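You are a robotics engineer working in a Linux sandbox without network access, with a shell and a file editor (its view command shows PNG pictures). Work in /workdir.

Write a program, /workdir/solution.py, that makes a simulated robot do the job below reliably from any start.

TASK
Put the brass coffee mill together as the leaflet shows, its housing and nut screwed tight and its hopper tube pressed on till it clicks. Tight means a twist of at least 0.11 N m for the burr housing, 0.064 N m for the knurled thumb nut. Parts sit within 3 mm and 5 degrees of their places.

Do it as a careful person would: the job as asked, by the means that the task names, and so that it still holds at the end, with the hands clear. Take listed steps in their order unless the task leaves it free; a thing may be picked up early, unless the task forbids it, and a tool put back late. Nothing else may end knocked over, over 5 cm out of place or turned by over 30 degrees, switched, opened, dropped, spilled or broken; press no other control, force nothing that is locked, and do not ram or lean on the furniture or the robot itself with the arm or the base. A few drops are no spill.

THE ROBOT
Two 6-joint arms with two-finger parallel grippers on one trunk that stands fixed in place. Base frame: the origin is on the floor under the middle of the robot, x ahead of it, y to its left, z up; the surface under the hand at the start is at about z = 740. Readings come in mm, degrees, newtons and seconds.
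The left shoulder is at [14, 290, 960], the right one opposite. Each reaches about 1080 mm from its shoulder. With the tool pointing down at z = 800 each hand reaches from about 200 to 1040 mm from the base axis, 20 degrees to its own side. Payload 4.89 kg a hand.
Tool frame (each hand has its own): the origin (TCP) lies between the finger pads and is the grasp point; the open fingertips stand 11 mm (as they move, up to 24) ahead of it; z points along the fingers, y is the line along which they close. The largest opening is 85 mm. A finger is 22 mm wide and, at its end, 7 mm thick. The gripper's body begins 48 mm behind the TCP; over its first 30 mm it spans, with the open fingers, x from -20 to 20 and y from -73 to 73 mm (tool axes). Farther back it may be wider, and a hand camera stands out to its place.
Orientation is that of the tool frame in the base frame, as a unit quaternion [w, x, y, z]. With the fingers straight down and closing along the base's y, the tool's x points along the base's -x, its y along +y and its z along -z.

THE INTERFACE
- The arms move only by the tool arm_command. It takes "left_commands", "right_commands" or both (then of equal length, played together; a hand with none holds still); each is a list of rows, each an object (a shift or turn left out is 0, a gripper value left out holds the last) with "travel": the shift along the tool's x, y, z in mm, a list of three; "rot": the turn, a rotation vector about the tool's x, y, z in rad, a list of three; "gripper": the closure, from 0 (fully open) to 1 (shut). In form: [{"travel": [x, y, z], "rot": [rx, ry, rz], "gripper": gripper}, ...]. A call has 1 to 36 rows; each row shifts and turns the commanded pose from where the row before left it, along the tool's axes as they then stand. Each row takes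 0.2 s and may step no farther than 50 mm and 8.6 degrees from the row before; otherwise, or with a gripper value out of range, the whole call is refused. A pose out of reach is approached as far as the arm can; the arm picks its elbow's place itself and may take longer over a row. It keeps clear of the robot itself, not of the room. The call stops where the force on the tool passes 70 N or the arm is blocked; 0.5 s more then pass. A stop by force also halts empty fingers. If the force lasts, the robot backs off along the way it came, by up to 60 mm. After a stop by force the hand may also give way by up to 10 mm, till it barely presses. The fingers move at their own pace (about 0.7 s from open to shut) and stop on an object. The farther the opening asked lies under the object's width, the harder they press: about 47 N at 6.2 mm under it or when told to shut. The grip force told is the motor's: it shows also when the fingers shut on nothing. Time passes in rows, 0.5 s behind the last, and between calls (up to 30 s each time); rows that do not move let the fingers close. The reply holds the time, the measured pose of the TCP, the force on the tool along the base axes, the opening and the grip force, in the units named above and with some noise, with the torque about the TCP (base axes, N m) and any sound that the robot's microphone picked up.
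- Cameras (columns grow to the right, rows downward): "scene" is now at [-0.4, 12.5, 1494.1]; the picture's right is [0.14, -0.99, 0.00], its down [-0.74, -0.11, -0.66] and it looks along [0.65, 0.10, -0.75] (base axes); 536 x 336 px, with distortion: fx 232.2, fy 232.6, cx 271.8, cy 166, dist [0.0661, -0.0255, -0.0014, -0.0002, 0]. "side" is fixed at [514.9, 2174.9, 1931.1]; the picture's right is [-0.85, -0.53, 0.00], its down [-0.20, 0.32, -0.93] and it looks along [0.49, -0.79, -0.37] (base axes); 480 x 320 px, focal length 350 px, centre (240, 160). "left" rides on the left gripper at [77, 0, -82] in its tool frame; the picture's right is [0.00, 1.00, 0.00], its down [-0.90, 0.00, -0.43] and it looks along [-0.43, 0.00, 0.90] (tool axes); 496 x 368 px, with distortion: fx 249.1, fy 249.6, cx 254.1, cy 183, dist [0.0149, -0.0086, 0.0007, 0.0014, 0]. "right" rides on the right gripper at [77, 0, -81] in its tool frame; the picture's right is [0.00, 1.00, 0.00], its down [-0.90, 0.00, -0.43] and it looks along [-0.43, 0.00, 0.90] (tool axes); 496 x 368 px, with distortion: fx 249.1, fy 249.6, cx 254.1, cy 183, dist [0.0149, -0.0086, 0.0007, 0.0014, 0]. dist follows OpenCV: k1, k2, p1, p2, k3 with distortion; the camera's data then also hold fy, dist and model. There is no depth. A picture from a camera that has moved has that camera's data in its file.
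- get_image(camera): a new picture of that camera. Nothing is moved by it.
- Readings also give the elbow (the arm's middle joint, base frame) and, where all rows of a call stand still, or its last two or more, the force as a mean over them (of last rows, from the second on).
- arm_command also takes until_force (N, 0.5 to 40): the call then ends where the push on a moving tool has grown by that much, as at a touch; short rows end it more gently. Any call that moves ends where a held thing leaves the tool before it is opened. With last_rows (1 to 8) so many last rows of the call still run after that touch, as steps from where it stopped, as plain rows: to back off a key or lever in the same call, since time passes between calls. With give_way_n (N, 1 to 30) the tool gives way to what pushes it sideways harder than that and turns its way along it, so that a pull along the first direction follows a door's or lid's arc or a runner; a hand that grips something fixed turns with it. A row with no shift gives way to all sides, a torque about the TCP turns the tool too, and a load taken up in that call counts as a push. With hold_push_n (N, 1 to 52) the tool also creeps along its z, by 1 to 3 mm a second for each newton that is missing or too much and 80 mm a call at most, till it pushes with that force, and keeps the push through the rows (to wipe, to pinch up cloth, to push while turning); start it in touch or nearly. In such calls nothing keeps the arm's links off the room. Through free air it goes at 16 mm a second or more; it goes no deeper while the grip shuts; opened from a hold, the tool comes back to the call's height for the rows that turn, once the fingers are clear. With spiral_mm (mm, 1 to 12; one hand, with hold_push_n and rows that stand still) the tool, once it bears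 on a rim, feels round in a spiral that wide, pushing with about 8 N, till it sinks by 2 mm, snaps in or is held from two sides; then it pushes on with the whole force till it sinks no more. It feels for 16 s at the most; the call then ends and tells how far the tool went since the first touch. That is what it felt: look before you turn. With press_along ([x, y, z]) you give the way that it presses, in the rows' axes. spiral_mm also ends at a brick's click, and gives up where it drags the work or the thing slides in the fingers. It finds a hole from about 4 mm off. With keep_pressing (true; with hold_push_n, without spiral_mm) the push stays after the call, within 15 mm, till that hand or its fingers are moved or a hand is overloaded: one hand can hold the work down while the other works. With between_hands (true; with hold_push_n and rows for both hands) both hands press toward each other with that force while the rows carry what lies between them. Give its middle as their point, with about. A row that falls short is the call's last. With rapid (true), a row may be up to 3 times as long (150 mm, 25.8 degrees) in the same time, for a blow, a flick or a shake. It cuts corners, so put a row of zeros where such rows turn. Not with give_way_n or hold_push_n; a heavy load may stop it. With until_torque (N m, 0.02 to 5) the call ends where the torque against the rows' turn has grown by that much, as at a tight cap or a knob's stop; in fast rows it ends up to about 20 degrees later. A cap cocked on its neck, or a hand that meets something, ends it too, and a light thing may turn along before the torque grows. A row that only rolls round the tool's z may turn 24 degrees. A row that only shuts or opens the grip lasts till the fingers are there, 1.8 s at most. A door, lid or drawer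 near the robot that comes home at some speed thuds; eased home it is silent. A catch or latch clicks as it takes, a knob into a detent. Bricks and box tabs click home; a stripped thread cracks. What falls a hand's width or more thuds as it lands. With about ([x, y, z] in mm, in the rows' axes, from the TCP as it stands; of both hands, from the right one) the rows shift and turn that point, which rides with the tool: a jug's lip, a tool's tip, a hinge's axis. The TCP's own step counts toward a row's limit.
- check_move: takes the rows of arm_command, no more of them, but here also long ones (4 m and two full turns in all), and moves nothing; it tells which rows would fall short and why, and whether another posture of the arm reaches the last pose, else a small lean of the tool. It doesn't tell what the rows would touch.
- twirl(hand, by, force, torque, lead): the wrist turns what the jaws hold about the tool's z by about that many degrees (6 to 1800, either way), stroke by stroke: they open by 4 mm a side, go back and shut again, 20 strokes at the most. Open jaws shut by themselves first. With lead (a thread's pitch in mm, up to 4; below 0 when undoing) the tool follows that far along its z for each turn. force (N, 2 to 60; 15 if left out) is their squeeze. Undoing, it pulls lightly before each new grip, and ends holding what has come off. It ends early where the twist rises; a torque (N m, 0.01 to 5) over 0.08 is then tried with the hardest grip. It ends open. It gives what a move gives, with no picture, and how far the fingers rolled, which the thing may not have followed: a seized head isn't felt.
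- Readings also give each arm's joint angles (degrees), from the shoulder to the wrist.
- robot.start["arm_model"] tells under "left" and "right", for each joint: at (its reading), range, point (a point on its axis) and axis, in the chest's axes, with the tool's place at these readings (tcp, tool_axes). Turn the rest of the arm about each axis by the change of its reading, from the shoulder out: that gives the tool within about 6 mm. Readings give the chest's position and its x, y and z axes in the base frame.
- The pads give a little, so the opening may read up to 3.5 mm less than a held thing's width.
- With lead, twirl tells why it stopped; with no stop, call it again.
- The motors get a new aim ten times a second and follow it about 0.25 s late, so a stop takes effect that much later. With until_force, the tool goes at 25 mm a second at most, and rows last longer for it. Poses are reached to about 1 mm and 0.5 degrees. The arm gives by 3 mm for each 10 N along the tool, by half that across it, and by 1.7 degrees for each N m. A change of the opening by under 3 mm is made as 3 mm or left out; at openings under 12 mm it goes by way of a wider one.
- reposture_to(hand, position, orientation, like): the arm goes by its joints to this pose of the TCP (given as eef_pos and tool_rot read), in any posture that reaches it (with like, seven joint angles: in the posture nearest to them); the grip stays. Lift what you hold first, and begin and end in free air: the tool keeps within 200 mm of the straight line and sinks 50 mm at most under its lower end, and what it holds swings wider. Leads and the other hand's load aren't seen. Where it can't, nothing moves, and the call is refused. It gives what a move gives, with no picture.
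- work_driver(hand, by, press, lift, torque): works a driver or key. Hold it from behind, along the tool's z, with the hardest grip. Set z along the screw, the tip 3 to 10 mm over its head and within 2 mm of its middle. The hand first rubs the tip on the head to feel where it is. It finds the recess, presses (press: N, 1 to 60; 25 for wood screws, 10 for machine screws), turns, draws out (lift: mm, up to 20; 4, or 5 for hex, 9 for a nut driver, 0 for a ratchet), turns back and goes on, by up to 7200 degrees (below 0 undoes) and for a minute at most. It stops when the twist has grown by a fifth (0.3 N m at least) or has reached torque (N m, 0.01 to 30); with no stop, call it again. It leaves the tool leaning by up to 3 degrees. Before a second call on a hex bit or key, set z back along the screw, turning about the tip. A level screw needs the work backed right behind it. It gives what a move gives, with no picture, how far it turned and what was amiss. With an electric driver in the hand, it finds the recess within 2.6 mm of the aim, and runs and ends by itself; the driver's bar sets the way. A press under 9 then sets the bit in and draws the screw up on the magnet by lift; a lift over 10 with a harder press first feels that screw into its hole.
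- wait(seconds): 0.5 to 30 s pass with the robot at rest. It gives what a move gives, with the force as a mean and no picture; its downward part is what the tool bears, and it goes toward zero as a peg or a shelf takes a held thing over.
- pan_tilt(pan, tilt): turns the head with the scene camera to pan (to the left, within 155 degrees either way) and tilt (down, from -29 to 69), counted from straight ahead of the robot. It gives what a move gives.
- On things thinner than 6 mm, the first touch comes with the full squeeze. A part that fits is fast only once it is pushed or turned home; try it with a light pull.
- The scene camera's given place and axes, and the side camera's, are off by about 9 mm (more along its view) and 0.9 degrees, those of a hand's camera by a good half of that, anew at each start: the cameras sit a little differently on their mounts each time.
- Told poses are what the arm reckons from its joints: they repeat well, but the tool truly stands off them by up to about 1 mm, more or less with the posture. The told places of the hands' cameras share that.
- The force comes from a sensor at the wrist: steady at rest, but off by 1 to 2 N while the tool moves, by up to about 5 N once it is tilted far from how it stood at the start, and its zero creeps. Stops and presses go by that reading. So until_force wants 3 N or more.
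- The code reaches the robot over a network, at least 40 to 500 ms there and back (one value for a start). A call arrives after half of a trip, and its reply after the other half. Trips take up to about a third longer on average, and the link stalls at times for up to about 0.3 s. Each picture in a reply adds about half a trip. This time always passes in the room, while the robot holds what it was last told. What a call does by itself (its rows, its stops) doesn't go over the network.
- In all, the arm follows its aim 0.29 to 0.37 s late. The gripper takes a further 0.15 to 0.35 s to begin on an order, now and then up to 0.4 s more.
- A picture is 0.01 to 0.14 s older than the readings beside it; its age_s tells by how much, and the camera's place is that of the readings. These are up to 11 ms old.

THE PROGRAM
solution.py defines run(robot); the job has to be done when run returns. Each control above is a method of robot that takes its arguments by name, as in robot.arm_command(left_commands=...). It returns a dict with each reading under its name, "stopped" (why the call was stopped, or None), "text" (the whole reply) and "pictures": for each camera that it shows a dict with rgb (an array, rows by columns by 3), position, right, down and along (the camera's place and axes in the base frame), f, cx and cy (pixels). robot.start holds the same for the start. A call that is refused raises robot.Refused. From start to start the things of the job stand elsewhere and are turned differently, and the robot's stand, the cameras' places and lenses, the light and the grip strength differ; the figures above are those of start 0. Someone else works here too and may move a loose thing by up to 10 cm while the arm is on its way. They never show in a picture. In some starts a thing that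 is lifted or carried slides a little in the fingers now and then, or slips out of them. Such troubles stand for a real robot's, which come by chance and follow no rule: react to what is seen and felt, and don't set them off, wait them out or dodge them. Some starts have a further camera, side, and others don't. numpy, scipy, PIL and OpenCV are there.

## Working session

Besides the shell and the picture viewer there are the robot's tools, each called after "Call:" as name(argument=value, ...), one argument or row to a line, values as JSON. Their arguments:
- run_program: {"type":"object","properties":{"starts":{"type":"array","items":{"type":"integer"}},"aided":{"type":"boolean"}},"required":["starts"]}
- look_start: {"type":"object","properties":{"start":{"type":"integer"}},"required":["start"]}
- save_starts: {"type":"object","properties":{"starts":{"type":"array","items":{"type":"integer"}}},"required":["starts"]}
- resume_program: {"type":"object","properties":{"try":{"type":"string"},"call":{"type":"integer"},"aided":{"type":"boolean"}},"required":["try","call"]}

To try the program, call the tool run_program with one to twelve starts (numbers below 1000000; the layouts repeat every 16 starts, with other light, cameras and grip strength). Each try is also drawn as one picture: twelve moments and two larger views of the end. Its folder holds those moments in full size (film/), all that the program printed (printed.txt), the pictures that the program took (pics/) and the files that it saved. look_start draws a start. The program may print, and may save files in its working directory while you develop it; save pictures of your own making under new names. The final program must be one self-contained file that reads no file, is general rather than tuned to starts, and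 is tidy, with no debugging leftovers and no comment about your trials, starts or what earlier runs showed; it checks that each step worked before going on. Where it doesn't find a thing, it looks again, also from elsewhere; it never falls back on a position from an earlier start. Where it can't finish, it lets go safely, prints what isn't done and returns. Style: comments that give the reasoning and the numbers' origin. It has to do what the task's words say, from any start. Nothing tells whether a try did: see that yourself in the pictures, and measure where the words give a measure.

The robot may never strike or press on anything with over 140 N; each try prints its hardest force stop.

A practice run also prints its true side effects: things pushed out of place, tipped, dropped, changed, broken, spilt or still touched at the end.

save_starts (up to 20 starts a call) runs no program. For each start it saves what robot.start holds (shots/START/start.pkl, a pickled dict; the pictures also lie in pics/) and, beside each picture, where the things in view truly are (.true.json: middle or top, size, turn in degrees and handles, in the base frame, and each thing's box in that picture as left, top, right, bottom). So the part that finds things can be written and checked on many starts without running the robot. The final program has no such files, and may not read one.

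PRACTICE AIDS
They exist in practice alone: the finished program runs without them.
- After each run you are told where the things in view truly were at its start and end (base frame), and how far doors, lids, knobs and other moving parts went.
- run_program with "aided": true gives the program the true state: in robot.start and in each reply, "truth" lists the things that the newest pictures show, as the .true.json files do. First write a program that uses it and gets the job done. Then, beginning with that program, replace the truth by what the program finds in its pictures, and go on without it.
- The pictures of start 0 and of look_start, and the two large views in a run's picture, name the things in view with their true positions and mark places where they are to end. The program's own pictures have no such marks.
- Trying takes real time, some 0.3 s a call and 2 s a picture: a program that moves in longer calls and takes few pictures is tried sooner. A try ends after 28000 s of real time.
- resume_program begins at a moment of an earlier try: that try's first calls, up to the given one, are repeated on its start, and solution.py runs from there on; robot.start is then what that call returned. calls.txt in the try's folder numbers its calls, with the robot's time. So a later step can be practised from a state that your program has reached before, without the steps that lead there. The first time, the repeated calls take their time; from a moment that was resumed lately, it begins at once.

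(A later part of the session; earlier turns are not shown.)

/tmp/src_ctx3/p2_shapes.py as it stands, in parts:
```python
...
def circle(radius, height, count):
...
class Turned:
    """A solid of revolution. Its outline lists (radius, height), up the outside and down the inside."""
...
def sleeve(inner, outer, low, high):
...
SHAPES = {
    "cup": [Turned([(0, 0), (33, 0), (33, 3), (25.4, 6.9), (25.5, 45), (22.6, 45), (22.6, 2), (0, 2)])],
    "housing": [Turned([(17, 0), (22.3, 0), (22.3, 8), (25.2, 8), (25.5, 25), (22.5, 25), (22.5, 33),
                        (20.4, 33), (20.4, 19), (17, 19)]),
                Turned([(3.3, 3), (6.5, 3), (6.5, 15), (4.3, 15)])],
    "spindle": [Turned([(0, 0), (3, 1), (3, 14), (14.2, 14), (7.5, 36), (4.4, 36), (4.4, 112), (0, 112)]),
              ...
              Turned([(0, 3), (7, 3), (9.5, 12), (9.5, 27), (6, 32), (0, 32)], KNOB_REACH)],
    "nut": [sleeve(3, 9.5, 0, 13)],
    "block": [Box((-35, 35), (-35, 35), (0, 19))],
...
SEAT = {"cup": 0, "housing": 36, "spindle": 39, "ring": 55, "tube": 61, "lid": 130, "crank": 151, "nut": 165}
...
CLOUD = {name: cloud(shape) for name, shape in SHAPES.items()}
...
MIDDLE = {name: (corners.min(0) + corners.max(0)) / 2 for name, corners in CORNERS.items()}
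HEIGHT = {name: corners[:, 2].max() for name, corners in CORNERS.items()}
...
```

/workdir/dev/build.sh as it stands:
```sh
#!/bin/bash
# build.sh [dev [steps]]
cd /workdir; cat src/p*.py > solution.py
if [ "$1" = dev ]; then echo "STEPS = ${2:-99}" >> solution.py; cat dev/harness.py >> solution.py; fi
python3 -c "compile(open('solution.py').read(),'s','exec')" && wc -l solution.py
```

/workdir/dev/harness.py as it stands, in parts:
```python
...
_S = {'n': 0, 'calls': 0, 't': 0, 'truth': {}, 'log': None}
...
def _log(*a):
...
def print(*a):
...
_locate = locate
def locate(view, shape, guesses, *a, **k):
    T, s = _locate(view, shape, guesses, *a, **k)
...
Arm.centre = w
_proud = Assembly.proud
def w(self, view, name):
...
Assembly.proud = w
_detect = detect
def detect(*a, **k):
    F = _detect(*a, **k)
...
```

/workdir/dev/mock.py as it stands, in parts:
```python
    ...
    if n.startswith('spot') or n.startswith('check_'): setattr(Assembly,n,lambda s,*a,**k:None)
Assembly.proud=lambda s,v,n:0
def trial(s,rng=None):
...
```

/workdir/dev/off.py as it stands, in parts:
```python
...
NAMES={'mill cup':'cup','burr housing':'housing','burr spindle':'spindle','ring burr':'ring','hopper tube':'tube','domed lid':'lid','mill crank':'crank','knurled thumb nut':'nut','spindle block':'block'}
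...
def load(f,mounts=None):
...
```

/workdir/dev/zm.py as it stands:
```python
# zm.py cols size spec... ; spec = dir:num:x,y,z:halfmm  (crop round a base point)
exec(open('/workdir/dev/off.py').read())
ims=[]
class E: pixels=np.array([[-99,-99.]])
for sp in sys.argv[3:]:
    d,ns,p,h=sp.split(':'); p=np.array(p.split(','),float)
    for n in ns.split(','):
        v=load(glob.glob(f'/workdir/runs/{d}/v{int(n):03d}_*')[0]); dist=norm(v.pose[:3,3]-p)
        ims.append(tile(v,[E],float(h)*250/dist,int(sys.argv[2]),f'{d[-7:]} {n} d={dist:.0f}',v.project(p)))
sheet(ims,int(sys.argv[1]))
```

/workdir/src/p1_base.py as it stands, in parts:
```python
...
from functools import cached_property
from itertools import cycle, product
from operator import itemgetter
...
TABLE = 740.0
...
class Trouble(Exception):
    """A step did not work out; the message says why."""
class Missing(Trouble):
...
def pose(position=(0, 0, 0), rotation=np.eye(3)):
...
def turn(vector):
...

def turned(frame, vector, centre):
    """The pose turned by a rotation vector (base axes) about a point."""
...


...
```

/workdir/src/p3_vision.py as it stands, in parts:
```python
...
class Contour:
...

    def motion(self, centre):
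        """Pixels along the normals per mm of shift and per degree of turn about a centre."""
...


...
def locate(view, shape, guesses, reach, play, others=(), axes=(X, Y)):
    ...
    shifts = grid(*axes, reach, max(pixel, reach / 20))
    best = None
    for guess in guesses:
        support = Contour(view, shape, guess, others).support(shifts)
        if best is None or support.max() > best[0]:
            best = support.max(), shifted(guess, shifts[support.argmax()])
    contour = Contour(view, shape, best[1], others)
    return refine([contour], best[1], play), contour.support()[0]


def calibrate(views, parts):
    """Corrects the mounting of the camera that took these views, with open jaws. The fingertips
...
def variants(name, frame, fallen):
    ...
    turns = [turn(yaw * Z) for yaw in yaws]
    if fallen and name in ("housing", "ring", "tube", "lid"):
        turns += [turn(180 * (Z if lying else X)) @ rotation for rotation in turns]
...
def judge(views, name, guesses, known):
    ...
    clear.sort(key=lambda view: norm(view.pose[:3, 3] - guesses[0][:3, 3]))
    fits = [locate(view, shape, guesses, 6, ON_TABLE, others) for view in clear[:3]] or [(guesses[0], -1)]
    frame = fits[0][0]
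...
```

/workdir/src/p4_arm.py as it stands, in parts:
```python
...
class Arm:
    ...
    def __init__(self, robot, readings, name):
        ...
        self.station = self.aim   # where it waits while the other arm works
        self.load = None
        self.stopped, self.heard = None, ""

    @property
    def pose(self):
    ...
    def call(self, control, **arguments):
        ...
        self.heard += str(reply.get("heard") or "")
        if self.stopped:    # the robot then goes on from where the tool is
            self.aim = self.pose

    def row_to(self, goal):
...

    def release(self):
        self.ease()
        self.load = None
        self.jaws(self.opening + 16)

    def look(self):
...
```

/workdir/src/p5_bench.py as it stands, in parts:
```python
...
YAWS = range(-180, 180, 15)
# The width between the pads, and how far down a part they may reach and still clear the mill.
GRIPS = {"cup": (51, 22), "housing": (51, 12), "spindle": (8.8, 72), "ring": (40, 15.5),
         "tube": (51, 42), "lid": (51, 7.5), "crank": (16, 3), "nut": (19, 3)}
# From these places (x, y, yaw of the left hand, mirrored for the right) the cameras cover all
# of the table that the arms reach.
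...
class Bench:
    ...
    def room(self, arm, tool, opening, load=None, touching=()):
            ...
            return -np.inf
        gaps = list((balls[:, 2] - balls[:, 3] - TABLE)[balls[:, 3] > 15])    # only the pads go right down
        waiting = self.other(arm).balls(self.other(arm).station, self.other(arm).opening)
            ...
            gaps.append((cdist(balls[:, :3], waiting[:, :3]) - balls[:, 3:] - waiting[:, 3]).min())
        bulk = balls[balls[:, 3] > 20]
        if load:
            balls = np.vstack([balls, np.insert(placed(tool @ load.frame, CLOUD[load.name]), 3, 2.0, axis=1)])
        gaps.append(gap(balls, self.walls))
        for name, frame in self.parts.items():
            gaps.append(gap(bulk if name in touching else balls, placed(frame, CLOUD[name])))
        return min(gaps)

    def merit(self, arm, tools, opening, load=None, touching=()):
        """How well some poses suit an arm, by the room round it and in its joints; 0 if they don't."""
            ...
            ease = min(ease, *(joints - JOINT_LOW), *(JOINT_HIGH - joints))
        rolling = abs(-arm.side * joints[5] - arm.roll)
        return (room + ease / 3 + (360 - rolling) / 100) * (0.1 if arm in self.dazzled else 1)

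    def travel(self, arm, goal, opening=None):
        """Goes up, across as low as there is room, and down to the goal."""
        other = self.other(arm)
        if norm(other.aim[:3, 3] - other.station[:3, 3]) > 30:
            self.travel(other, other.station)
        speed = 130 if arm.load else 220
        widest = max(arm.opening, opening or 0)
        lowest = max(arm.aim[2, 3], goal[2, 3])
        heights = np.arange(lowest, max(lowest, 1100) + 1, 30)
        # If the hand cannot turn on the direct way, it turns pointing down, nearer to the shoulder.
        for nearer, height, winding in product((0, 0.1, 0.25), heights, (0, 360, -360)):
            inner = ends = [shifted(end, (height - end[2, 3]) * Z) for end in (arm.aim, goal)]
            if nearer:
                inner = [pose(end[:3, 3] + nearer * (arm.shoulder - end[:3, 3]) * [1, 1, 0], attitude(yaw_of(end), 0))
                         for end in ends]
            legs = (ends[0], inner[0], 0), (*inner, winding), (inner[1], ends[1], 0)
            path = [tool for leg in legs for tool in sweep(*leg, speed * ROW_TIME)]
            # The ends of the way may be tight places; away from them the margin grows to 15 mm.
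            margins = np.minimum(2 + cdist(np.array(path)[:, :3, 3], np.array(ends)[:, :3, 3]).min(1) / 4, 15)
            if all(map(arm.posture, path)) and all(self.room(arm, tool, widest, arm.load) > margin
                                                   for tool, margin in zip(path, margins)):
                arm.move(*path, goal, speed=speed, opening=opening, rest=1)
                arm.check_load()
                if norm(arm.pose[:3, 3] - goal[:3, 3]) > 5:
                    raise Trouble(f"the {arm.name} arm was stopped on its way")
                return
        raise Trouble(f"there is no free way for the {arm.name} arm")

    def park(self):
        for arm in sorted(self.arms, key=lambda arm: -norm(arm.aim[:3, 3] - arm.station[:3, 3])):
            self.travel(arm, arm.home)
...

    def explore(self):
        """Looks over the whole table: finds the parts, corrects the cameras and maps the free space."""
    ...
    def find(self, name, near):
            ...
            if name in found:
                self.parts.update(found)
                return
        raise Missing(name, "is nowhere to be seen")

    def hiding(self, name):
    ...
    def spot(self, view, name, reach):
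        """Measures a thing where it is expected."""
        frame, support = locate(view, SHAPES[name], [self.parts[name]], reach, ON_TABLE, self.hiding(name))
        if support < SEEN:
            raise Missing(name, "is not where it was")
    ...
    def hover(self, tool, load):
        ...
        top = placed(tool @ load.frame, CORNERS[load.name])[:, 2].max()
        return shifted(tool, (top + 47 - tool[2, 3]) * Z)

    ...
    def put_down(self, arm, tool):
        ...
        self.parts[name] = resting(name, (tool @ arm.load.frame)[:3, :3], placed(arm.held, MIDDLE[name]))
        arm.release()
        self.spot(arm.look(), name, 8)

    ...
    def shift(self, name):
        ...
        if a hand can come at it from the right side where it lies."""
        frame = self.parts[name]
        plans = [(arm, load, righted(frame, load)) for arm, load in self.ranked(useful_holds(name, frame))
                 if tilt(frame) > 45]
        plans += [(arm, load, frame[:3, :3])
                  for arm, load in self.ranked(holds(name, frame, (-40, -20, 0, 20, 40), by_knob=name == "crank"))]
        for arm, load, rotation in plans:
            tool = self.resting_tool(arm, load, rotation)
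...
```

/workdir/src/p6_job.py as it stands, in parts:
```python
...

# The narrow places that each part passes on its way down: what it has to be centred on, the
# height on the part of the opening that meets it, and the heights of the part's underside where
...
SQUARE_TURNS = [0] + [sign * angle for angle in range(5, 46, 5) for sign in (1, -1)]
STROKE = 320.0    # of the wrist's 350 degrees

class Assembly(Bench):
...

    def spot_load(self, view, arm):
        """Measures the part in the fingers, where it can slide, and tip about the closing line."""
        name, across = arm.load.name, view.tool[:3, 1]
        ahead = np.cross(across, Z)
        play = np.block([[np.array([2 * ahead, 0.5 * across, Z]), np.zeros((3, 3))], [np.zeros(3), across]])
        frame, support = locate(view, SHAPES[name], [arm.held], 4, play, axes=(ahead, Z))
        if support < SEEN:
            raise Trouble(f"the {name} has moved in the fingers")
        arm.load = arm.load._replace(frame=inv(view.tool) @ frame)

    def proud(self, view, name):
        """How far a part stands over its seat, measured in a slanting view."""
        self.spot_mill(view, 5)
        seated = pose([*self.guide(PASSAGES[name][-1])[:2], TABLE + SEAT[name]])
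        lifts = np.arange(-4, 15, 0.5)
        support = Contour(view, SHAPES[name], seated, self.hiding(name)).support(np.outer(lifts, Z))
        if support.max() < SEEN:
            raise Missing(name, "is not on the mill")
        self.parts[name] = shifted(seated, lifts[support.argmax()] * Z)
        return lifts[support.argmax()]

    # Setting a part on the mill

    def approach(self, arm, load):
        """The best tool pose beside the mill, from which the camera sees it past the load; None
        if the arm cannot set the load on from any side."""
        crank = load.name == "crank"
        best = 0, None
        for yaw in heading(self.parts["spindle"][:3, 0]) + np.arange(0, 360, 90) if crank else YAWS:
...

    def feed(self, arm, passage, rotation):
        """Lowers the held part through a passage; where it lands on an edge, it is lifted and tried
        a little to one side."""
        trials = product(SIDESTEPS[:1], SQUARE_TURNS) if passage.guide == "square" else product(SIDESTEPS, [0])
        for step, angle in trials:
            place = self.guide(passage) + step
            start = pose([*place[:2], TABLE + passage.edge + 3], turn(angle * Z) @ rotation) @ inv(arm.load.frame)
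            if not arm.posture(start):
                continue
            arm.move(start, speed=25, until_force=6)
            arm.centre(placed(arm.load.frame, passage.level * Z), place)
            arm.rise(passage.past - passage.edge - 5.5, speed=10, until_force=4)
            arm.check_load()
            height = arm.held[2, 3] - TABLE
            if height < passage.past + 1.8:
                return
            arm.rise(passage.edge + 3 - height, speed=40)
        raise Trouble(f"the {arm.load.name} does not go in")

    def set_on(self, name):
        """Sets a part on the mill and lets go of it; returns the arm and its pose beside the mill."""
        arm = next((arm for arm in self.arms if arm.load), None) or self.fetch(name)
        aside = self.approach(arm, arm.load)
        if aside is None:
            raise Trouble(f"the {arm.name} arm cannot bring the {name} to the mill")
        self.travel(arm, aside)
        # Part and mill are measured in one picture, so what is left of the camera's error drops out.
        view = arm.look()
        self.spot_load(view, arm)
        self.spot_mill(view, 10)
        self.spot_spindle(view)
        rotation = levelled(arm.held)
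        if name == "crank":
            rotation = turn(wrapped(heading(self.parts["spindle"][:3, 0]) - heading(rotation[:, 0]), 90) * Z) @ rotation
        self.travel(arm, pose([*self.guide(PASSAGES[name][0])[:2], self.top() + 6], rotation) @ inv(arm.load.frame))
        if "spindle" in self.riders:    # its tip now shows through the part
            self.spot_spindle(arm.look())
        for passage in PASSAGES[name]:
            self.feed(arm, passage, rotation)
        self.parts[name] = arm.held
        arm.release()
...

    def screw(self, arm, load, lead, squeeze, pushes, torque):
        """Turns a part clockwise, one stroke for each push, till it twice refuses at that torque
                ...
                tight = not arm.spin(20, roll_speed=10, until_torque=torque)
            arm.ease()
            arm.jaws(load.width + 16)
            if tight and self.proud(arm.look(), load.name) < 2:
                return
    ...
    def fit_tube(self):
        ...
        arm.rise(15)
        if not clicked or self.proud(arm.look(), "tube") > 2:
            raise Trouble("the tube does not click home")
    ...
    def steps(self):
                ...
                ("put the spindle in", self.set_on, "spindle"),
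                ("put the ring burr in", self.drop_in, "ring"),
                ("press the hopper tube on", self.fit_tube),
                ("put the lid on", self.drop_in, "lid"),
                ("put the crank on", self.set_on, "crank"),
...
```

View /tmp/m.png

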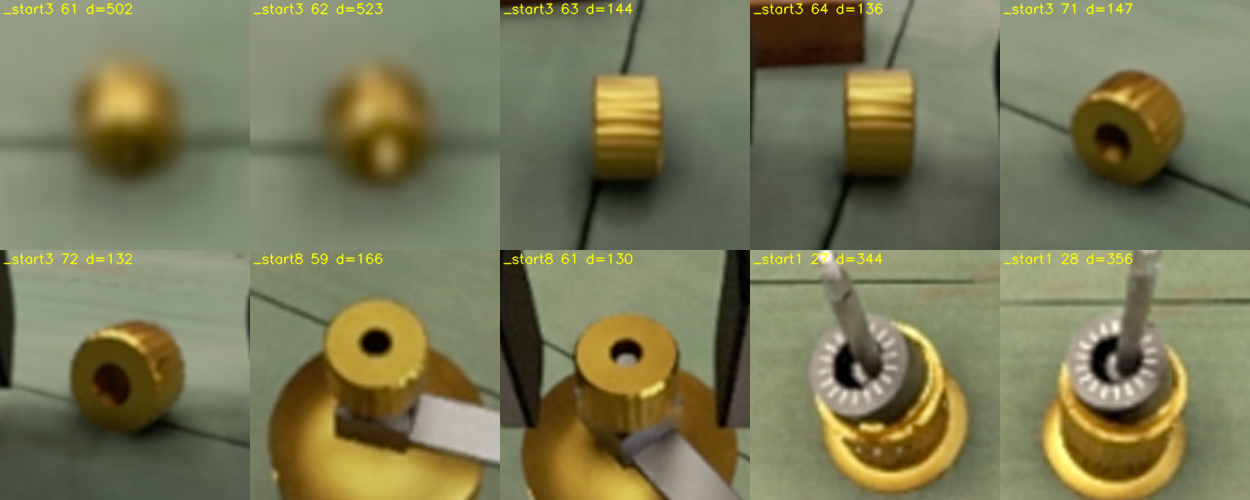

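```bash
cd /workdir && grep -E "^v02[78]" runs/030_start1/log.txt | cut -c1-250; dev/tr.sh 030_start1 "inhand housing" 1 22 120 "housing|cup" | grep -v centre; cat > /tmp/z.py <<'E'
exec(open('/workdir/dev/off.py').read())
V=[load(glob.glob(f'/workdir/runs/030_start3/v{n:03d}_*')[0]) for n in (63,64,71,72,75,76)]
for R,H,rb,rt in [(9.5,13,3,3),(10,13,3,3),(10,13,4,3),(10,13,3,4),(10,13,3.6,3),(10,13,4.3,3),(10,12,4,3),(10,14,4,3),(9.8,13,4,3),(10.2,13,4,3)]:
    sh=[Turned([(rb,0),(R,0),(R,H),(rt,H),(3,4)])]
    T=resting('nut',turn(15*Z)@turn(90*Y),(896,107)); o=[]
    for f in (0,180):
        o.append(np.array([locate(v,sh,[turned(T,(f+a)*Z,placed(T,6.5*Z)) for a in (-10,-5,0,5,10)],4,ON_TABLE)[1] for v in V]))
    print(R,H,rb,rt,*o)
V=[load(glob.glob(f'/workdir/runs/{d}/v{n:03d}_*')[0]) for d,n in (('030_start3',57),('030_start3',58),('030_start8',54),('030_start8',55),('030_start8',59),('030_start8',60))]
for R,rt in [(9.5,3),(9.8,3),(10,3),(9.8,2.8),(9.8,3.2),(9.8,4)]:
    sh=[Turned([(4,0),(R,0),(R,13),(rt,13),(3,4)])]
    print(R,rt,np.array([locate(v,sh,[v.d['parts']['nut']],6,(3,3,.01,0,0,0))[1] for v in V]))
E
python3 /tmp/z.py
```

```text
v027 overview<find cup [599, 2] z740 y121 t0; spindle [599, 2] z779 y-133 t0; ring [599, 3] z795 y58 t15; housing [599, 2] z776 y-45 t0 sq=-42
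v028 overview<find cup [599, 2] z740 y121 t0; spindle [599, 2] z779 y-133 t0; ring [599, 3] z795 y58 t15; housing [599, 2] z776 y-45 t0 sq=-42
v014 cup [600, 0] z740 y117 t0 housing [528, 19] z814 y-49 t5 sq=0
 inhand housing [-0.0 0.1 -2.3] tilt 5
 fit spot_load housing s=0.6 [527.9 18.7 816.1] tilt [-0.4 -1.1] moved [-0.0 0.0 -2.7]
 fit spot cup s=0.7 [599.9 0.2 739.9] tilt [0 0] moved [-0.1 0.2 -0.0]
c43 t=102.2 r travel n=8 p=[596.9 0.8 827.4] yaw=-195.4 w=50.2 F=[-0.3 1.5 -0.1]
c44 t=103.2 r feed n=1 p=[597 0.5 824.4] yaw=-195.6 w=50.2 F=[0.4 1.3 -0.3]
 miss [0.0 0.3] lean [0.1 0.1]
c48 t=108.2 r feed n=5 p=[596.6 1.1 817.5] yaw=-195.5 w=50.2 F=[0.2 1.6 1.6] STOP force
c49 t=109.6 r jaws n=1 p=[596.6 1.1 817.5] yaw=-195.5 w=66.3 F=[0.0 1.6 1.1]
v015 cup [600, 0] z740 y117 t0 housing [600, 0] z780 y-49 t0 sq=0
 fit spot housing s=0.7 [600.5 -0.1 780.4] tilt [0.2 0.0] moved [0.2 -0.4 0.2]
c51 t=117.8 r travel n=34 p=[428.4 -561.1 1057.6] yaw=-0.1 w=66.3 F=[0.1 -0.3 0.4]
c52 t=123.0 l travel n=22 p=[598.9 -1 860.9] yaw=-60.1 w=73.3 F=[-0.9 -1.8 -0.4]
v016 cup [600, 0] z740 y117 t0 housing [600, 0] z780 y-49 t0 sq=0
 fit spot housing s=0.6 [600.7 0.0 780.3] tilt [0 0] moved [0.2 0.2 -0.0]
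c54 t=124.5 l reach_for n=1 p=[598.9 -1 861.2] yaw=-60.1 w=73.3 F=[-0.9 -1.6 -0.4]
c55 t=126.7 l reach_for n=7 p=[599.1 -0.4 829.6] yaw=-60.1 w=73.3 F=[0.6 -1.2 -0.5]
v017 cup [600, 0] z740 y117 t0 housing [600, 0] z780 y-49 t0 sq=0
 fit spot housing s=0.6 [600.6 0.0 780.3] tilt [0 0] moved [-0.0 -0.0 0.0]
c57 t=128.1 l reach_for n=1 p=[599.2 -0.4 829.6] yaw=-60.1 w=73.3 F=[0.3 -1.1 -0.5]
c58 t=131.1 l spin n=11 p=[599.2 -0.3 829.5] yaw=-226.7 w=73.3 F=[0.1 -1.0 -0.4]
9.5 13 3 3 [0.49 0.72 0.55 0.56 0.53 0.59] [0.49 0.69 0.55 0.57 0.53 0.56]
10 13 3 3 [0.49 0.69 0.54 0.56 0.49 0.56] [0.46 0.68 0.53 0.51 0.52 0.57]
10 13 4 3 [0.49 0.69 0.59 0.56 0.57 0.61] [0.49 0.68 0.53 0.52 0.52 0.57]
10 13 3 4 [0.52 0.69 0.54 0.56 0.49 0.56] [0.46 0.68 0.58 0.56 0.58 0.61]
10 13 3.6 3 [0.49 0.69 0.58 0.57 0.54 0.57] [0.48 0.68 0.53 0.52 0.52 0.57]
10 13 4.3 3 [0.49 0.69 0.6  0.56 0.59 0.62] [0.5  0.69 0.53 0.51 0.52 0.57]
10 12 4 3 [0.52 0.58 0.6  0.58 0.55 0.62] [0.48 0.52 0.53 0.55 0.52 0.57]
10 14 4 3 [0.57 0.64 0.57 0.57 0.56 0.55] [0.49 0.66 0.5  0.52 0.52 0.5 ]
9.8 13 4 3 [0.48 0.69 0.61 0.61 0.61 0.64] [0.47 0.69 0.55 0.53 0.51 0.58]
10.2 13 4 3 [0.51 0.71 0.56 0.56 0.55 0.57] [0.5  0.7  0.52 0.55 0.51 0.5 ]
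9.5 3 [0.94 0.94 0.94 0.94 0.71 0.71]
9.8 3 [0.93 0.93 0.94 0.94 0.68 0.7 ]
10 3 [0.92 0.92 0.93 0.92 0.65 0.67]
9.8 2.8 [0.93 0.93 0.94 0.93 0.68 0.69]
9.8 3.2 [0.92 0.93 0.93 0.93 0.66 0.7 ]
9.8 4 [0.89 0.89 0.9  0.88 0.61 0.66]
```

```bash
cd /workdir
python3 - <<'E'
def sub(f,a,b):
    s=open(f).read(); assert s.count(a)==1,(f,a,s.count(a)); open(f,'w').write(s.replace(a,b))
V='/workdir/src/p3_vision.py'
sub(V,'''    best = None
    for guess in guesses:
        support = Contour(view, shape, guess, others).support(shifts)
        if best is None or support.max() > best[0]:
            best = support.max(), shifted(guess, shifts[support.argmax()])
    contour = Contour(view, shape, best[1], others)
    return refine([contour], best[1], play), contour.support()[0]
''','''    fits = []
    for guess in guesses:
        guess = shifted(guess, shifts[Contour(view, shape, guess, others).support(shifts).argmax()])
        contour = Contour(view, shape, guess, others)
        fits.append((refine([contour], guess, play), contour))
    frame, contour = max(fits, key=lambda fit: fit[1].closeness())
    return frame, contour.support()[0]
''')
sub(V,'''    def motion(self, centre):''','''    def closeness(self):
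        """Like support, but sharp enough to tell poses apart that differ by a pixel."""
        return self.gaps(3)[1].mean() if len(self) else 0

    def motion(self, centre):''')
sub('/workdir/src/p2_shapes.py','"nut": [sleeve(3, 9.5, 0, 13)],','"nut": [Turned([(4, 0), (9.7, 0), (9.7, 13), (3, 13), (3, 4)])],')
E
cat > /tmp/z.py <<'E'
exec(open('/workdir/dev/off.py').read())
for f in sorted(glob.glob('/workdir/runs/030*/v*set_on*')+glob.glob('/workdir/runs/029*/v*set_on*')):
    d=pickle.load(open(f,'rb'))
    if not d['load']: continue
    v=load(f); name=d['load'][0]; t=[t for t in d['truth'] if NAMES.get(t['name'])==name]
    if not t: continue
    T=v.tool@d['load'][1]; across=v.tool[:3,1]; ahead=np.cross(across,Z)
    if norm(T[:2,3]-d['parts'][d['mill']][:2,3])<30: continue
    play=np.block([[np.array([2*ahead,.5*across,Z]),np.zeros((3,3))],[np.zeros(3),.3*across]])
    o=[]
    for a in (-7.5,-5,-2.5,0,2.5,5,7.5):
        F,s=locate(v,SHAPES[name],[turned(T,a*across,placed(T,HEIGHT[name]*Z))],4,play,axes=(ahead,Z))
        o.append((Contour(v,SHAPES[name],F).closeness(),a,(np.array(t[0]['centre'])-placed(F,MIDDLE[name]))[2]))
    print(f"{name:8s}",f[14:25],'true',t[0]['tilt'],'best',max(o)[1],f'zerr {max(o)[2]:.1f}',(100*np.array(o)[:,0]).astype(int))
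E
python3 /tmp/z.py | sort
```

```text
crank    029_start8/ true 0 best -2.5 zerr 2.0 [19 22 24 23 23 21 23]
crank    029_start8/ true 1 best 7.5 zerr 9.6 [21 23 24 24 24 23 25]
crank    030_start3/ true 0 best -2.5 zerr -0.8 [37 41 42 40 40 39 37]
crank    030_start8/ true 0 best -2.5 zerr -0.9 [33 38 41 36 36 38 32]
housing  029_start1/ true 0 best -2.5 zerr -0.1 [35 36 37 36 36 29 31]
housing  029_start12 true 0 best 0 zerr -0.5 [36 36 39 42 41 34 38]
housing  029_start8/ true 0 best 0 zerr -0.6 [39 36 41 42 41 28 35]
housing  030_start1/ true 5 best 2.5 zerr 0.3 [26 24 24 29 32 30 27]
housing  030_start3/ true 0 best 0 zerr -0.9 [37 35 40 41 37 34 37]
housing  030_start5/ true 0 best 0 zerr -0.1 [38 35 39 41 40 33 35]
housing  030_start8/ true 0 best 0 zerr -0.8 [37 36 40 41 40 31 35]
lid      029_start8/ true 0 best 0 zerr 0.5 [37 40 44 46 43 39 36]
lid      030_start3/ true 0 best 0 zerr -0.0 [39 44 47 52 49 44 41]
lid      030_start8/ true 2 best -2.5 zerr 0.5 [47 50 54 52 45 42 39]
nut      030_start3/ true 0 best 5 zerr 3.3 [58 60 64 64 64 66 62]
nut      030_start8/ true 1 best -2.5 zerr 4.8 [57 60 65 61 61 64 63]
ring     029_start1/ true 0 best -5 zerr 1.1 [25 32 31 32 31 30 28]
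ring     029_start12 true 0 best -2.5 zerr -0.1 [47 47 48 47 45 44 40]
ring     029_start8/ true 0 best -5 zerr 0.4 [35 42 41 41 41 40 39]
ring     030_start1/ true 2 best -5 zerr 0.4 [28 34 34 33 33 32 31]
ring     030_start3/ true 0 best -5 zerr -0.3 [32 40 39 39 39 38 36]
ring     030_start8/ true 1 best -5 zerr 0.5 [33 37 36 36 36 35 32]
spindle  029_start1/ true 1 best 2.5 zerr -3.0 [12 15 16 21 24 17 18]
spindle  029_start12 true 0 best 0 zerr 1.2 [12 23 32 38 19 28 20]
spindle  029_start8/ true 0 best 0 zerr 3.9 [22 18 23 37 27 19 20]
spindle  030_start1/ true 0 best 0 zerr 4.0 [20 22 22 35 25 25 22]
spindle  030_start3/ true 0 best 0 zerr 0.0 [14 16 17 22 18 15 14]
spindle  030_start5/ true 0 best 0 zerr 3.8 [17 16 28 35 25 24 17]
spindle  030_start8/ true 0 best 0 zerr 3.3 [21 21 23 34 27 18 16]
tube     029_start1/ true 0 best 0 zerr 0.8 [36 42 44 50 46 44 40]
tube     029_start8/ true 1 best 0 zerr -0.5 [43 49 51 59 51 49 46]
tube     030_start3/ true 1 best 0 zerr -0.8 [39 44 45 49 45 43 39]
tube     030_start8/ true 0 best 0 zerr -0.4 [43 48 51 60 52 49 45]
```

```bash
cd /workdir && cat > dev/when.py <<'E'
# when.py dir name : true places of a thing over the views
exec(open('/workdir/dev/off.py').read())
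last=None
for f in sorted(glob.glob(f'/workdir/runs/{sys.argv[1]}/v*.pkl')):
    for t in pickle.load(open(f,'rb'))['truth'] or []:
        if NAMES.get(t['name'])==sys.argv[2]:
            c=np.array(t['centre'])
            if last is None or norm(c-last)>3: print('\n',c,t['yaw'],t['tilt'],end=': ')
            last=c; print(os.path.basename(f)[1:4],end=' ')
print()
E
python3 dev/when.py 030_start8 nut;  python3 dev/when.py 030_start3 cup
```

```text
 [821. 202. 746.] 157.0 0: 001 002 003 004 005 006 007 008 009 010 011 012 013 014 015 016 017 018 019 020 021 022 023 024 025 026 027 028 029 030 031 032 033 034 035 036 037 038 039 040 041 042 043 044 045 046 047 048 049 050 
 [788. 154. 746.] 152.0 0: 051 052 053 054 055 
 [679. 190. 911.] 79.0 1: 056 
 [627. 134. 933.] 79.0 1: 057 
 [627. 136. 918.] 79.0 1: 058 059 060 
 [627. 136. 912.] 43.0 1: 061 

 [815. -75. 762.] 157.0 0: 001 002 003 004 005 006 007 008 
 [753. -95. 762.] 157.0 0: 009 010 011 012 013 
 [680. -90. 762.] 157.0 0: 014 015 016 017 018 019 020 021 022 023 024 025 026 027 028 029 030 031 032 033 034 035 036 037 038 039 040 041 042 043 044 045 046 047 048 049 050 051 052 053 054 055 056 057 058 059 060 061 062 063 064 065 066 067 068 069 070 071 072 073 074 075 076 077 078 
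```

```bash
cd /workdir && cat > dev/ed.py <<'E'
P={k:__import__('glob').glob(f'/workdir/src/p{k}_*')[0] for k in range(1,7)}; P['h']='/workdir/dev/harness.py'; P['m']='/workdir/dev/mock.py'
def sub(f,a,b):
    f=P[f]; s=open(f).read(); assert s.count(a)==1,(f,a,s.count(a)); open(f,'w').write(s.replace(a,b))
def cut(f,a,b,new):
    f=P[f]; s=open(f).read(); assert s.count(a)==1,(f,a,s.count(a)); i=s.index(a); j=s.index(b,i+1) if b else len(s); open(f,'w').write(s[:i]+new+s[j:])
E
python3 - <<'E'
exec(open('/workdir/dev/ed.py').read())
# ---- vision
cut(3,'def locate(','def calibrate(','''def fit(view, shape, guess, reach, play, others=(), axes=(X, Y)):
    """The pose within reach of a guess that the picture bears out best, and its contour."""
    pixel = norm(guess[:3, 3] - view.pose[:3, 3]) / view.focal[0]
    shifts = grid(*axes, reach, max(pixel, reach / 20))
    guess = shifted(guess, shifts[Contour(view, shape, guess, others).support(shifts).argmax()])
    contour = Contour(view, shape, guess, others)
    return refine([contour], guess, play), contour


def locate(view, shape, guesses, *arguments, **options):
    """The best fit from any of several guesses, and its support."""
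    fits = [fit(view, shape, guess, *arguments, **options) for guess in guesses]
    frame, contour = max(fits, key=lambda pair: pair[1].closeness())
    return frame, contour.support()[0]


''')
cut(3,'    fits = [locate(view, shape, guesses, 6, ON_TABLE','def detect(','''    if not clear:
        return guesses[0], -np.inf
    fits = max(([fit(view, shape, guess, 6, ON_TABLE, others) for view in clear[:3]] for guess in guesses),
               key=lambda fits: sum(contour.closeness() for _, contour in fits))
    frame = fits[0][0]
    if name == "tube" and sum(engraving(contour.view, where) for where, contour in fits) < -0.3:
        frame = turned(frame, 180 * frame[:3, 0], placed(frame, MIDDLE[name]))
    return frame, np.mean([contour.support() for _, contour in fits])


''')
sub(3,'''if fallen and name in ("housing", "ring", "tube", "lid"):''','''if fallen and name in ("housing", "ring", "tube", "lid", "nut"):''')
# ---- arm
sub(4,'''            if self.stopped:
                return False
''','''            self.check_load()
            if self.stopped:
                return False
''')
sub(4,'''        self.ease()
        self.load = None
        self.jaws(self.opening + 16)
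''','''        self.load = None
        self.ease()
        self.jaws(width + 16)
''')
sub(4,'def release(self):','def release(self, width):')
# ---- bench
cut(5,'# The width between the pads','# From these places','''# The width between the pads, and the height on the part down to which they reach: as low as the
# table and the mill allow, so that a part may slide a little and still be held.
GRIPS = {"cup": (51, 14), "housing": (51, 8), "spindle": (8.8, 72), "ring": (40, 6.5),
         "tube": (51, 42), "lid": (51, 3.5), "crank": (16, 2.5), "nut": (19.5, 2.5)}
''')
sub(5,'''        rolling = abs(-arm.side * joints[5] - arm.roll)
        return (room + ease / 3 + (360 - rolling) / 100) * (0.1 if arm in self.dazzled else 1)
''','''        way = abs(-arm.side * joints[5] - arm.roll) / 100 + norm(tools[0][:3, 3] - arm.aim[:3, 3]) / 200
        return (10 + room + ease / 3 - way) * (0.1 if arm in self.dazzled else 1)
''')
cut(5,'    def travel(','    def park(','''    def travel(self, arm, goal, opening=None):
        """Goes up, across as low as there is room, and down to the goal. A load is not raised to
        a higher goal before it is there, as it would have further to fall."""
        other = self.other(arm)
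        if norm(other.aim[:3, 3] - other.station[:3, 3]) > 30:
            self.travel(other, other.station)
        speed = 130 if arm.load else 220
        widest = max(arm.opening, opening or 0)
        low, high = sorted((arm.aim[2, 3], goal[2, 3]))
        under, over = np.arange(low, high, 30), np.arange(high, max(high, 1100) + 1, 30)
        # If the hand cannot turn on the direct way, it turns pointing down, nearer to the shoulder.
        for nearer, height, winding in product((0, 0.1, 0.25), np.r_[under, over] if arm.load else np.r_[over, under],
                                               (0, 360, -360)):
            inner = ends = [shifted(end, (height - end[2, 3]) * Z) for end in (arm.aim, goal)]
            if nearer:
                inner = [pose(end[:3, 3] + nearer * (arm.shoulder - end[:3, 3]) * [1, 1, 0], attitude(yaw_of(end), 0))
                         for end in ends]
            legs = (ends[0], inner[0], 0), (*inner, winding), (inner[1], ends[1], 0)
            path = [tool for leg in legs for tool in sweep(*leg, speed * ROW_TIME)]
            # Start and goal may be tight places; away from them the margin grows to 15 mm.
            margins = np.minimum(2 + cdist(np.array(path)[:, :3, 3], [arm.aim[:3, 3], goal[:3, 3]]).min(1) / 4, 15)
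            if all(map(arm.posture, path)) and all(self.room(arm, tool, widest, arm.load) > margin
                                                   for tool, margin in zip(path, margins)):
                arm.move(*path, goal, speed=speed, opening=opening, rest=1)
                if norm(arm.pose[:3, 3] - goal[:3, 3]) > 5:
                    raise Trouble(f"the {arm.name} arm was stopped on its way")
                return
        raise Trouble(f"there is no free way for the {arm.name} arm")

''')
sub(5,'''cdist(np.array(path)[:, :3, 3], [arm.aim[:3, 3], goal[:3, 3]])''','''cdist(np.array(path)[:, :3, 3], np.array(ends)[:, :3, 3])''')
cut(5,'''        gaps = list((balls[:, 2]''','''        for name, frame in self.parts.items():
            gaps.append(gap(bulk''','''        bulk = balls[balls[:, 3] > 20]
        if load:
            balls = np.vstack([balls, np.insert(placed(tool @ load.frame, CLOUD[load.name]), 3, 2.0, axis=1)])
        over_table = balls if load else balls[balls[:, 3] > 15]    # empty fingers may go right down
        gaps = [gap(balls, self.walls), (over_table[:, 2] - over_table[:, 3]).min() - TABLE]
        waiting = self.other(arm).balls(self.other(arm).station, self.other(arm).opening)
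        if waiting is not None:
            gaps.append((cdist(balls[:, :3], waiting[:, :3]) - balls[:, 3:] - waiting[:, 3]).min())
''')
sub(5,'''    def explore(self):''','''    def slant_views(self, name):
        """Close, slanting pictures of a thing, each from a side that is square to the last."""
        middle, yaws = placed(self.parts[name], MIDDLE[name]), YAWS
        while True:
            tools = [grasp(middle + 105 * direction(yaw) + over * Z, yaw, PLUMB, 0) for yaw in yaws for over in (30, 80)]
            merit, arm, tool = max(((self.merit(arm, [tool], arm.opening, arm.load) / (tool[2, 3] - middle[2]), arm, tool)
                                    for arm in self.arms for tool in tools), key=first)
            if not merit:
                return
            self.travel(arm, tool)
            yield arm.look()
            yaws = [yaw for yaw in YAWS if abs(wrapped(yaw - yaw_of(tool), 180)) > 50]

    def explore(self):''')
sub(5,'''                self.parts.update(found)
                return
        raise Missing(name, "is nowhere to be seen")
''','''                self.parts.update(found)    # how it lies is only sure from nearby
                self.parts.update(detect(list(islice(self.slant_views(name), 2)), names, known, fallen=True))
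                return
        raise Trouble(f"the {name} is nowhere to be seen")
''')
sub(1,'import cycle, product','import cycle, islice, product')
sub(5,'''        arm.check_load()
        arm.rise(25, speed=60)
        arm.check_load()
''','''        arm.check_load()
        arm.rise(25, speed=60)
''')
sub(5,'''        arm.release()
''','''        arm.release(arm.load.width)
''')
sub(5,'''        frame, support = locate(view, SHAPES[name], [self.parts[name]], reach, ON_TABLE, self.hiding(name))
''','''        frame = self.parts[name]
        # Standing on its pin, the spindle may lean by 3 degrees.
        leans = grid(X, Y, 3, 1.5) if name == "spindle" and tilt(frame) < 45 else [np.zeros(3)]
        guesses = [turned(frame, lean, frame[:3, 3]) for lean in leans]
        frame, support = locate(view, SHAPES[name], guesses, reach, ON_TABLE, self.hiding(name))
''')
# ---- job
cut(6,'# The narrow places','STROKE =','''# Till they are fastened, housing and nut rest on their threads, and the tube on its catch.
REST = {**SEAT, "housing": 40.5, "tube": 62.5, "nut": 171.5}
# The narrow places that each part passes on its way down: what it has to be centred on, the
# height on the part of the opening that meets it, and the heights of the part's underside where
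# they meet and where it is through. Ring and lid slide the last bit by themselves.
Passage = namedtuple("Passage", "guide level edge past")
PASSAGES = {
    "housing": [Passage("body", 0, 45, 40.5)],
    "spindle": [Passage("body", 0, 52, 39)],
    "ring": [Passage("tip", 0, 175, 150), Passage("body", 0, 69, 65)],
    "tube": [Passage("tip", 60, 116, 85), Passage("body", 0, 69, 62.5)],
    "lid": [Passage("tip", 15, 160, 141), Passage("body", 0, 136, 133)],
    "crank": [Passage("tip", 0, 175, 169), Passage("square", 0, 162, 151)],
    "nut": [Passage("tip", 0, 175, 171.5)],
}
# Where to try next when a part lands on an edge: places (most of them across the closing line,
# as that is how a part slides), or turns for the crank's square.
SIDESTEPS = np.vstack([np.zeros(3), circle(0.8, 0, 6), circle(1.7, 0, 2), circle(2.6, 0, 2)])
SQUARE_TURNS = [0] + [sign * angle for angle in range(5, 46, 5) for sign in (1, -1)]
''')
sub(6,'''            arm.release()
        if any(''','''            arm.release(arm.opening)
        if any(''')
cut(6,'    def spot_load(','    # Setting a part','''    def spot_load(self, view, arm):
        """Measures the part in the fingers, where it can slide, and tip about the closing line.
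        Seen along its axis, only a long part shows its tilt, and only a wide one its height."""
        name, across = arm.load.name, view.tool[:3, 1]
        ahead = np.cross(across, Z)
        play = np.block([[np.array([2 * ahead, 0.5 * across, (arm.load.width > 30) * Z]), np.zeros((3, 3))],
                         [np.zeros(3), across]])
        tips = np.arange(-9, 9.1, 1.5) if HEIGHT[name] > 50 else [0]
        guesses = [turned(arm.held, angle * across, view.tool[:3, 3]) for angle in tips]
        frame, support = locate(view, SHAPES[name], guesses, 5, play, axes=(ahead, Z))
        if support < SEEN:
            raise Trouble(f"the {name} has moved in the fingers")
        sunk = arm.held[2, 3] - frame[2, 3]
        arm.load = arm.load._replace(frame=inv(view.tool) @ shifted(frame, sunk * (sunk < 1.5) * Z))

    def sits(self, view, name, height):
        """Whether a slanting view shows a part on the mill to be down at that height."""
        self.spot_mill(view, 6)
        frame = self.parts[name]
        frame = shifted(frame, (TABLE + height - frame[2, 3]) * Z)
        lifts = np.arange(SEAT[name] - height - 3, 15, 0.5)
        # The first two solids leave out the crank's arm, which sags till the nut is on.
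        support = Contour(view, SHAPES[name][:2], frame, self.hiding(name)).support(np.outer(lifts, Z))
        lift = lifts[support.argmax()] if support.max() > SEEN else np.nan
        self.parts[name] = shifted(frame, lift * Z) if abs(lift) > 2 else frame
        return lift <= 2

''')
cut(6,'    def feed(','    def screw(','''    def feed(self, arm, passage, rotation):
        """Lowers the held part through a passage. Where it lands on an edge, it is lifted and its
        lower end swung a little aside; its upper end, which the camera saw, stays."""
        lever = max(HEIGHT[arm.load.name] - passage.level, 25)
        before = passage.edge + 5
        through = min(passage.past + 5, passage.edge - 1.5)    # allows for an unseen slide in the fingers
        trials = product(SIDESTEPS[:1], SQUARE_TURNS) if passage.guide == "square" else product(SIDESTEPS, [0])
        for step, angle in trials:
            step = turn(yaw_of(arm.aim) * Z) @ step
            place = self.guide(passage) + step
            swing = turn(np.degrees(np.cross(step, Z)) / lever + angle * Z)
            start = pose([*place[:2], TABLE + before], swing @ rotation) @ inv(arm.load.frame)
            if arm.posture(start):
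                if arm.move(start, speed=25, until_force=6):
                    arm.centre(placed(arm.load.frame, passage.level * Z), place)
                    arm.rise(passage.past - before - 2.5, speed=10, until_force=4)
                height = arm.held[2, 3] - TABLE
                if height < through:
                    return
                before = max(before, height + 3)
                arm.rise(before - height, speed=40)
        raise Trouble(f"the {arm.load.name} does not go in")

    def bring(self, name):
        """Brings a part to the mill, lowers it into place and lets go."""
        arm = next((arm for arm in self.arms if arm.load), None) or self.fetch(name)
        aside = self.approach(arm, arm.load)
        if aside is None:
            raise Trouble(f"the {arm.name} arm cannot bring the {name} to the mill")
        self.travel(arm, aside)
        # Part and mill are measured in one picture, so what is left of the camera's error drops out.
        view = arm.look()
        self.spot_load(view, arm)
        self.spot_mill(view, 10)
        self.spot_spindle(view)
        rotation = levelled(arm.held)
        if name == "crank":
            rotation = turn(wrapped(heading(self.parts["spindle"][:3, 0]) - heading(rotation[:, 0]), 90) * Z) @ rotation
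        # If it slips out from here on, it may well land on the mill; the next look tells.
        with suppress(Missing):
            self.travel(arm, pose([*self.guide(PASSAGES[name][0])[:2], self.top() + 10], rotation) @ inv(arm.load.frame))
            if "spindle" in self.riders:    # its tip now shows through the part
                view = arm.look()
                self.spot_load(view, arm)
                self.spot_spindle(view)
            for passage in PASSAGES[name]:
                self.feed(arm, passage, rotation)
            rotation = levelled(arm.held)
        self.let_go(arm, name, rotation)

    def let_go(self, arm, name, rotation):
        arm.release(GRIPS[name][0])
        self.parts[name] = pose(self.axis + REST[name] * Z, rotation)
        view = arm.look()
        self.spot(view, name, 8)
        self.spot_spindle(view)

    def straighten(self, name):
        """Pinches a cocked part from two sides in turn. That levels and centres it, so that it drops."""
        frame = pose(self.axis + PASSAGES[name][-1].past * Z, levelled(self.parts[name]))
        closing = np.zeros(3)
        for arm, load in self.ranked(holds(name, frame, [PLUMB]), self.on_mill):
            tool = frame @ inv(load.frame)
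            if abs(tool[:3, 1] @ closing) < 0.3:
                self.travel(arm, shifted(tool, 45 * Z), load.width + 28)
                if arm.move(tool, speed=25, until_force=6):
                    arm.jaws(load.width - 3)
                self.let_go(arm, name, frame[:3, :3])
                if closing.any():
                    return
                closing = tool[:3, 1]

    def set_on(self, name):
        """Sees to it that a part rests on the mill as it should."""
        remedies = [self.bring, self.straighten]
        while not (name in self.riders and any(self.sits(view, name, REST[name])
                                               for view in islice(self.slant_views(name), 1))):
            if not remedies:
                raise Trouble(f"the {name} does not sit right")
            remedies.pop(0)(name)

    def join(self, name):
        """From now on a seated part counts as one with the mill's body."""
        del self.parts[name]
        self.parts["mill up to the " + name] = self.parts.pop(self.mill)
        self.mill = "mill up to the " + name

    def fit_loosely(self, name):
        self.set_on(name)
        self.join(name)

    # Fastening

    def overhead(self, name, width, low):
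        """The arm that best reaches a part on the mill from straight above, and its hold there."""
        self.parts[name] = frame = pose(self.parts[name][:3, 3])
        tools = [grasp(placed(frame, low * Z), yaw, 0, width) for yaw in YAWS]
        ranked = self.ranked([(tool, Load(name, inv(tool) @ frame, width)) for tool in tools], self.on_mill)
        if not ranked:
            raise Trouble(f"no hand reaches the {name} from above")
        return ranked[0]

''')
sub(6,'self.proud(arm.look(), load.name) < 2','self.sits(arm.look(), load.name, SEAT[load.name])')
sub(6,'''if not clicked or self.proud(arm.look(), "tube") > 2:''','''if not (clicked and self.sits(arm.look(), "tube", SEAT["tube"])):''')
sub(6,'''            arm.ease()
            arm.jaws(load.width + 16)
''','''            arm.release(load.width)
''')
for n in ('housing','tube','nut'):
    sub(6,f'        arm, load = self.overhead("{n}"',f'        self.set_on("{n}")\n        arm, load = self.overhead("{n}"')
sub(6,'self.drop_in, "ring"','self.fit_loosely, "ring"'); sub(6,'self.drop_in, "lid"','self.fit_loosely, "lid"')
sub('m','Assembly.proud=lambda s,v,n:0','Assembly.sits=lambda s,*a:True')
cut('h','_proud = Assembly.proud','_detect = detect','''_sits = Assembly.sits; _support = Contour.support
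def w(self, *a): _S['sup'] = _support(self, *a); return _S['sup']
Contour.support = w
def w(self, view, name, h):
    r = _sits(self, view, name, h); s = _S['sup']; _log('   sits', name, r, f'lift {SEAT[name] - h - 3 + s.argmax() / 2} s={s.max():.2f} min {s.min():.2f}'); return r
Assembly.sits = w
''')
E
python3 dev/mock.py 0
```

```text
0  ok [560.   -10.03] ['cup', 'tube'] 367s cpu 5
1  ok [667.03  20.  ] ['cup', 'tube'] 405s cpu 5
2  ok [582.88 -89.96] ['cup', 'tube', 'tube', 'crank'] 432s cpu 6
3  ok [676.93 -89.96] ['cup', 'tube'] 370s cpu 4
4  ok [507.04  89.97] ['cup', 'tube', 'tube'] 403s cpu 6
5  ok [ 625. -144.] ['tube', 'tube'] 385s cpu 5
6  ok [647.96 -69.97] ['cup', 'tube'] 406s cpu 5
7  ok [502.26  10.03] ['cup', 'tube'] 379s cpu 6
8  ok [627. 138.] ['tube'] 354s cpu 4
9  ok [511.02  -0.02] ['cup', 'tube'] 379s cpu 6
10  ok [557.88  30.02] ['cup', 'tube'] 375s cpu 5
11  ok [633.84  69.96] ['cup', 'tube', 'tube'] 408s cpu 6
12  ok [557.95  29.96] ['cup', 'tube', 'tube', 'crank'] 416s cpu 6
13  ok [ 533.03 -109.94] ['cup', 'tube'] 391s cpu 6
14  ok [687.98  -0.03] ['cup', 'tube', 'tube'] 436s cpu 5
15  ok [594.78 -50.03] ['cup', 'tube'] 377s cpu 5
```

```bash
cd /workdir && python3 - <<'E'
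exec(open('/workdir/dev/ed.py').read())
sub(6,'if arm.move(start, speed=25, until_force=6):','if arm.move(at_height(start, arm.aim[2, 3]), start, speed=25, until_force=6):')
sub(1,'def turned(','''def at_height(frame, height):
    return shifted(frame, (height - frame[2, 3]) * Z)


def turned(''')
sub(5,'[shifted(end, (height - end[2, 3]) * Z) for end','[at_height(end, height) for end')
sub(5,'shifted(tool, (top + 47 - tool[2, 3]) * Z)','at_height(tool, top + 47)')
sub(6,'''        frame = self.parts[name]
        frame = shifted(frame, (TABLE + height - frame[2, 3]) * Z)
''','''        frame = at_height(self.parts[name], TABLE + height)
''')
E
dev/build.sh dev
```

```text
1678 solution.py
```

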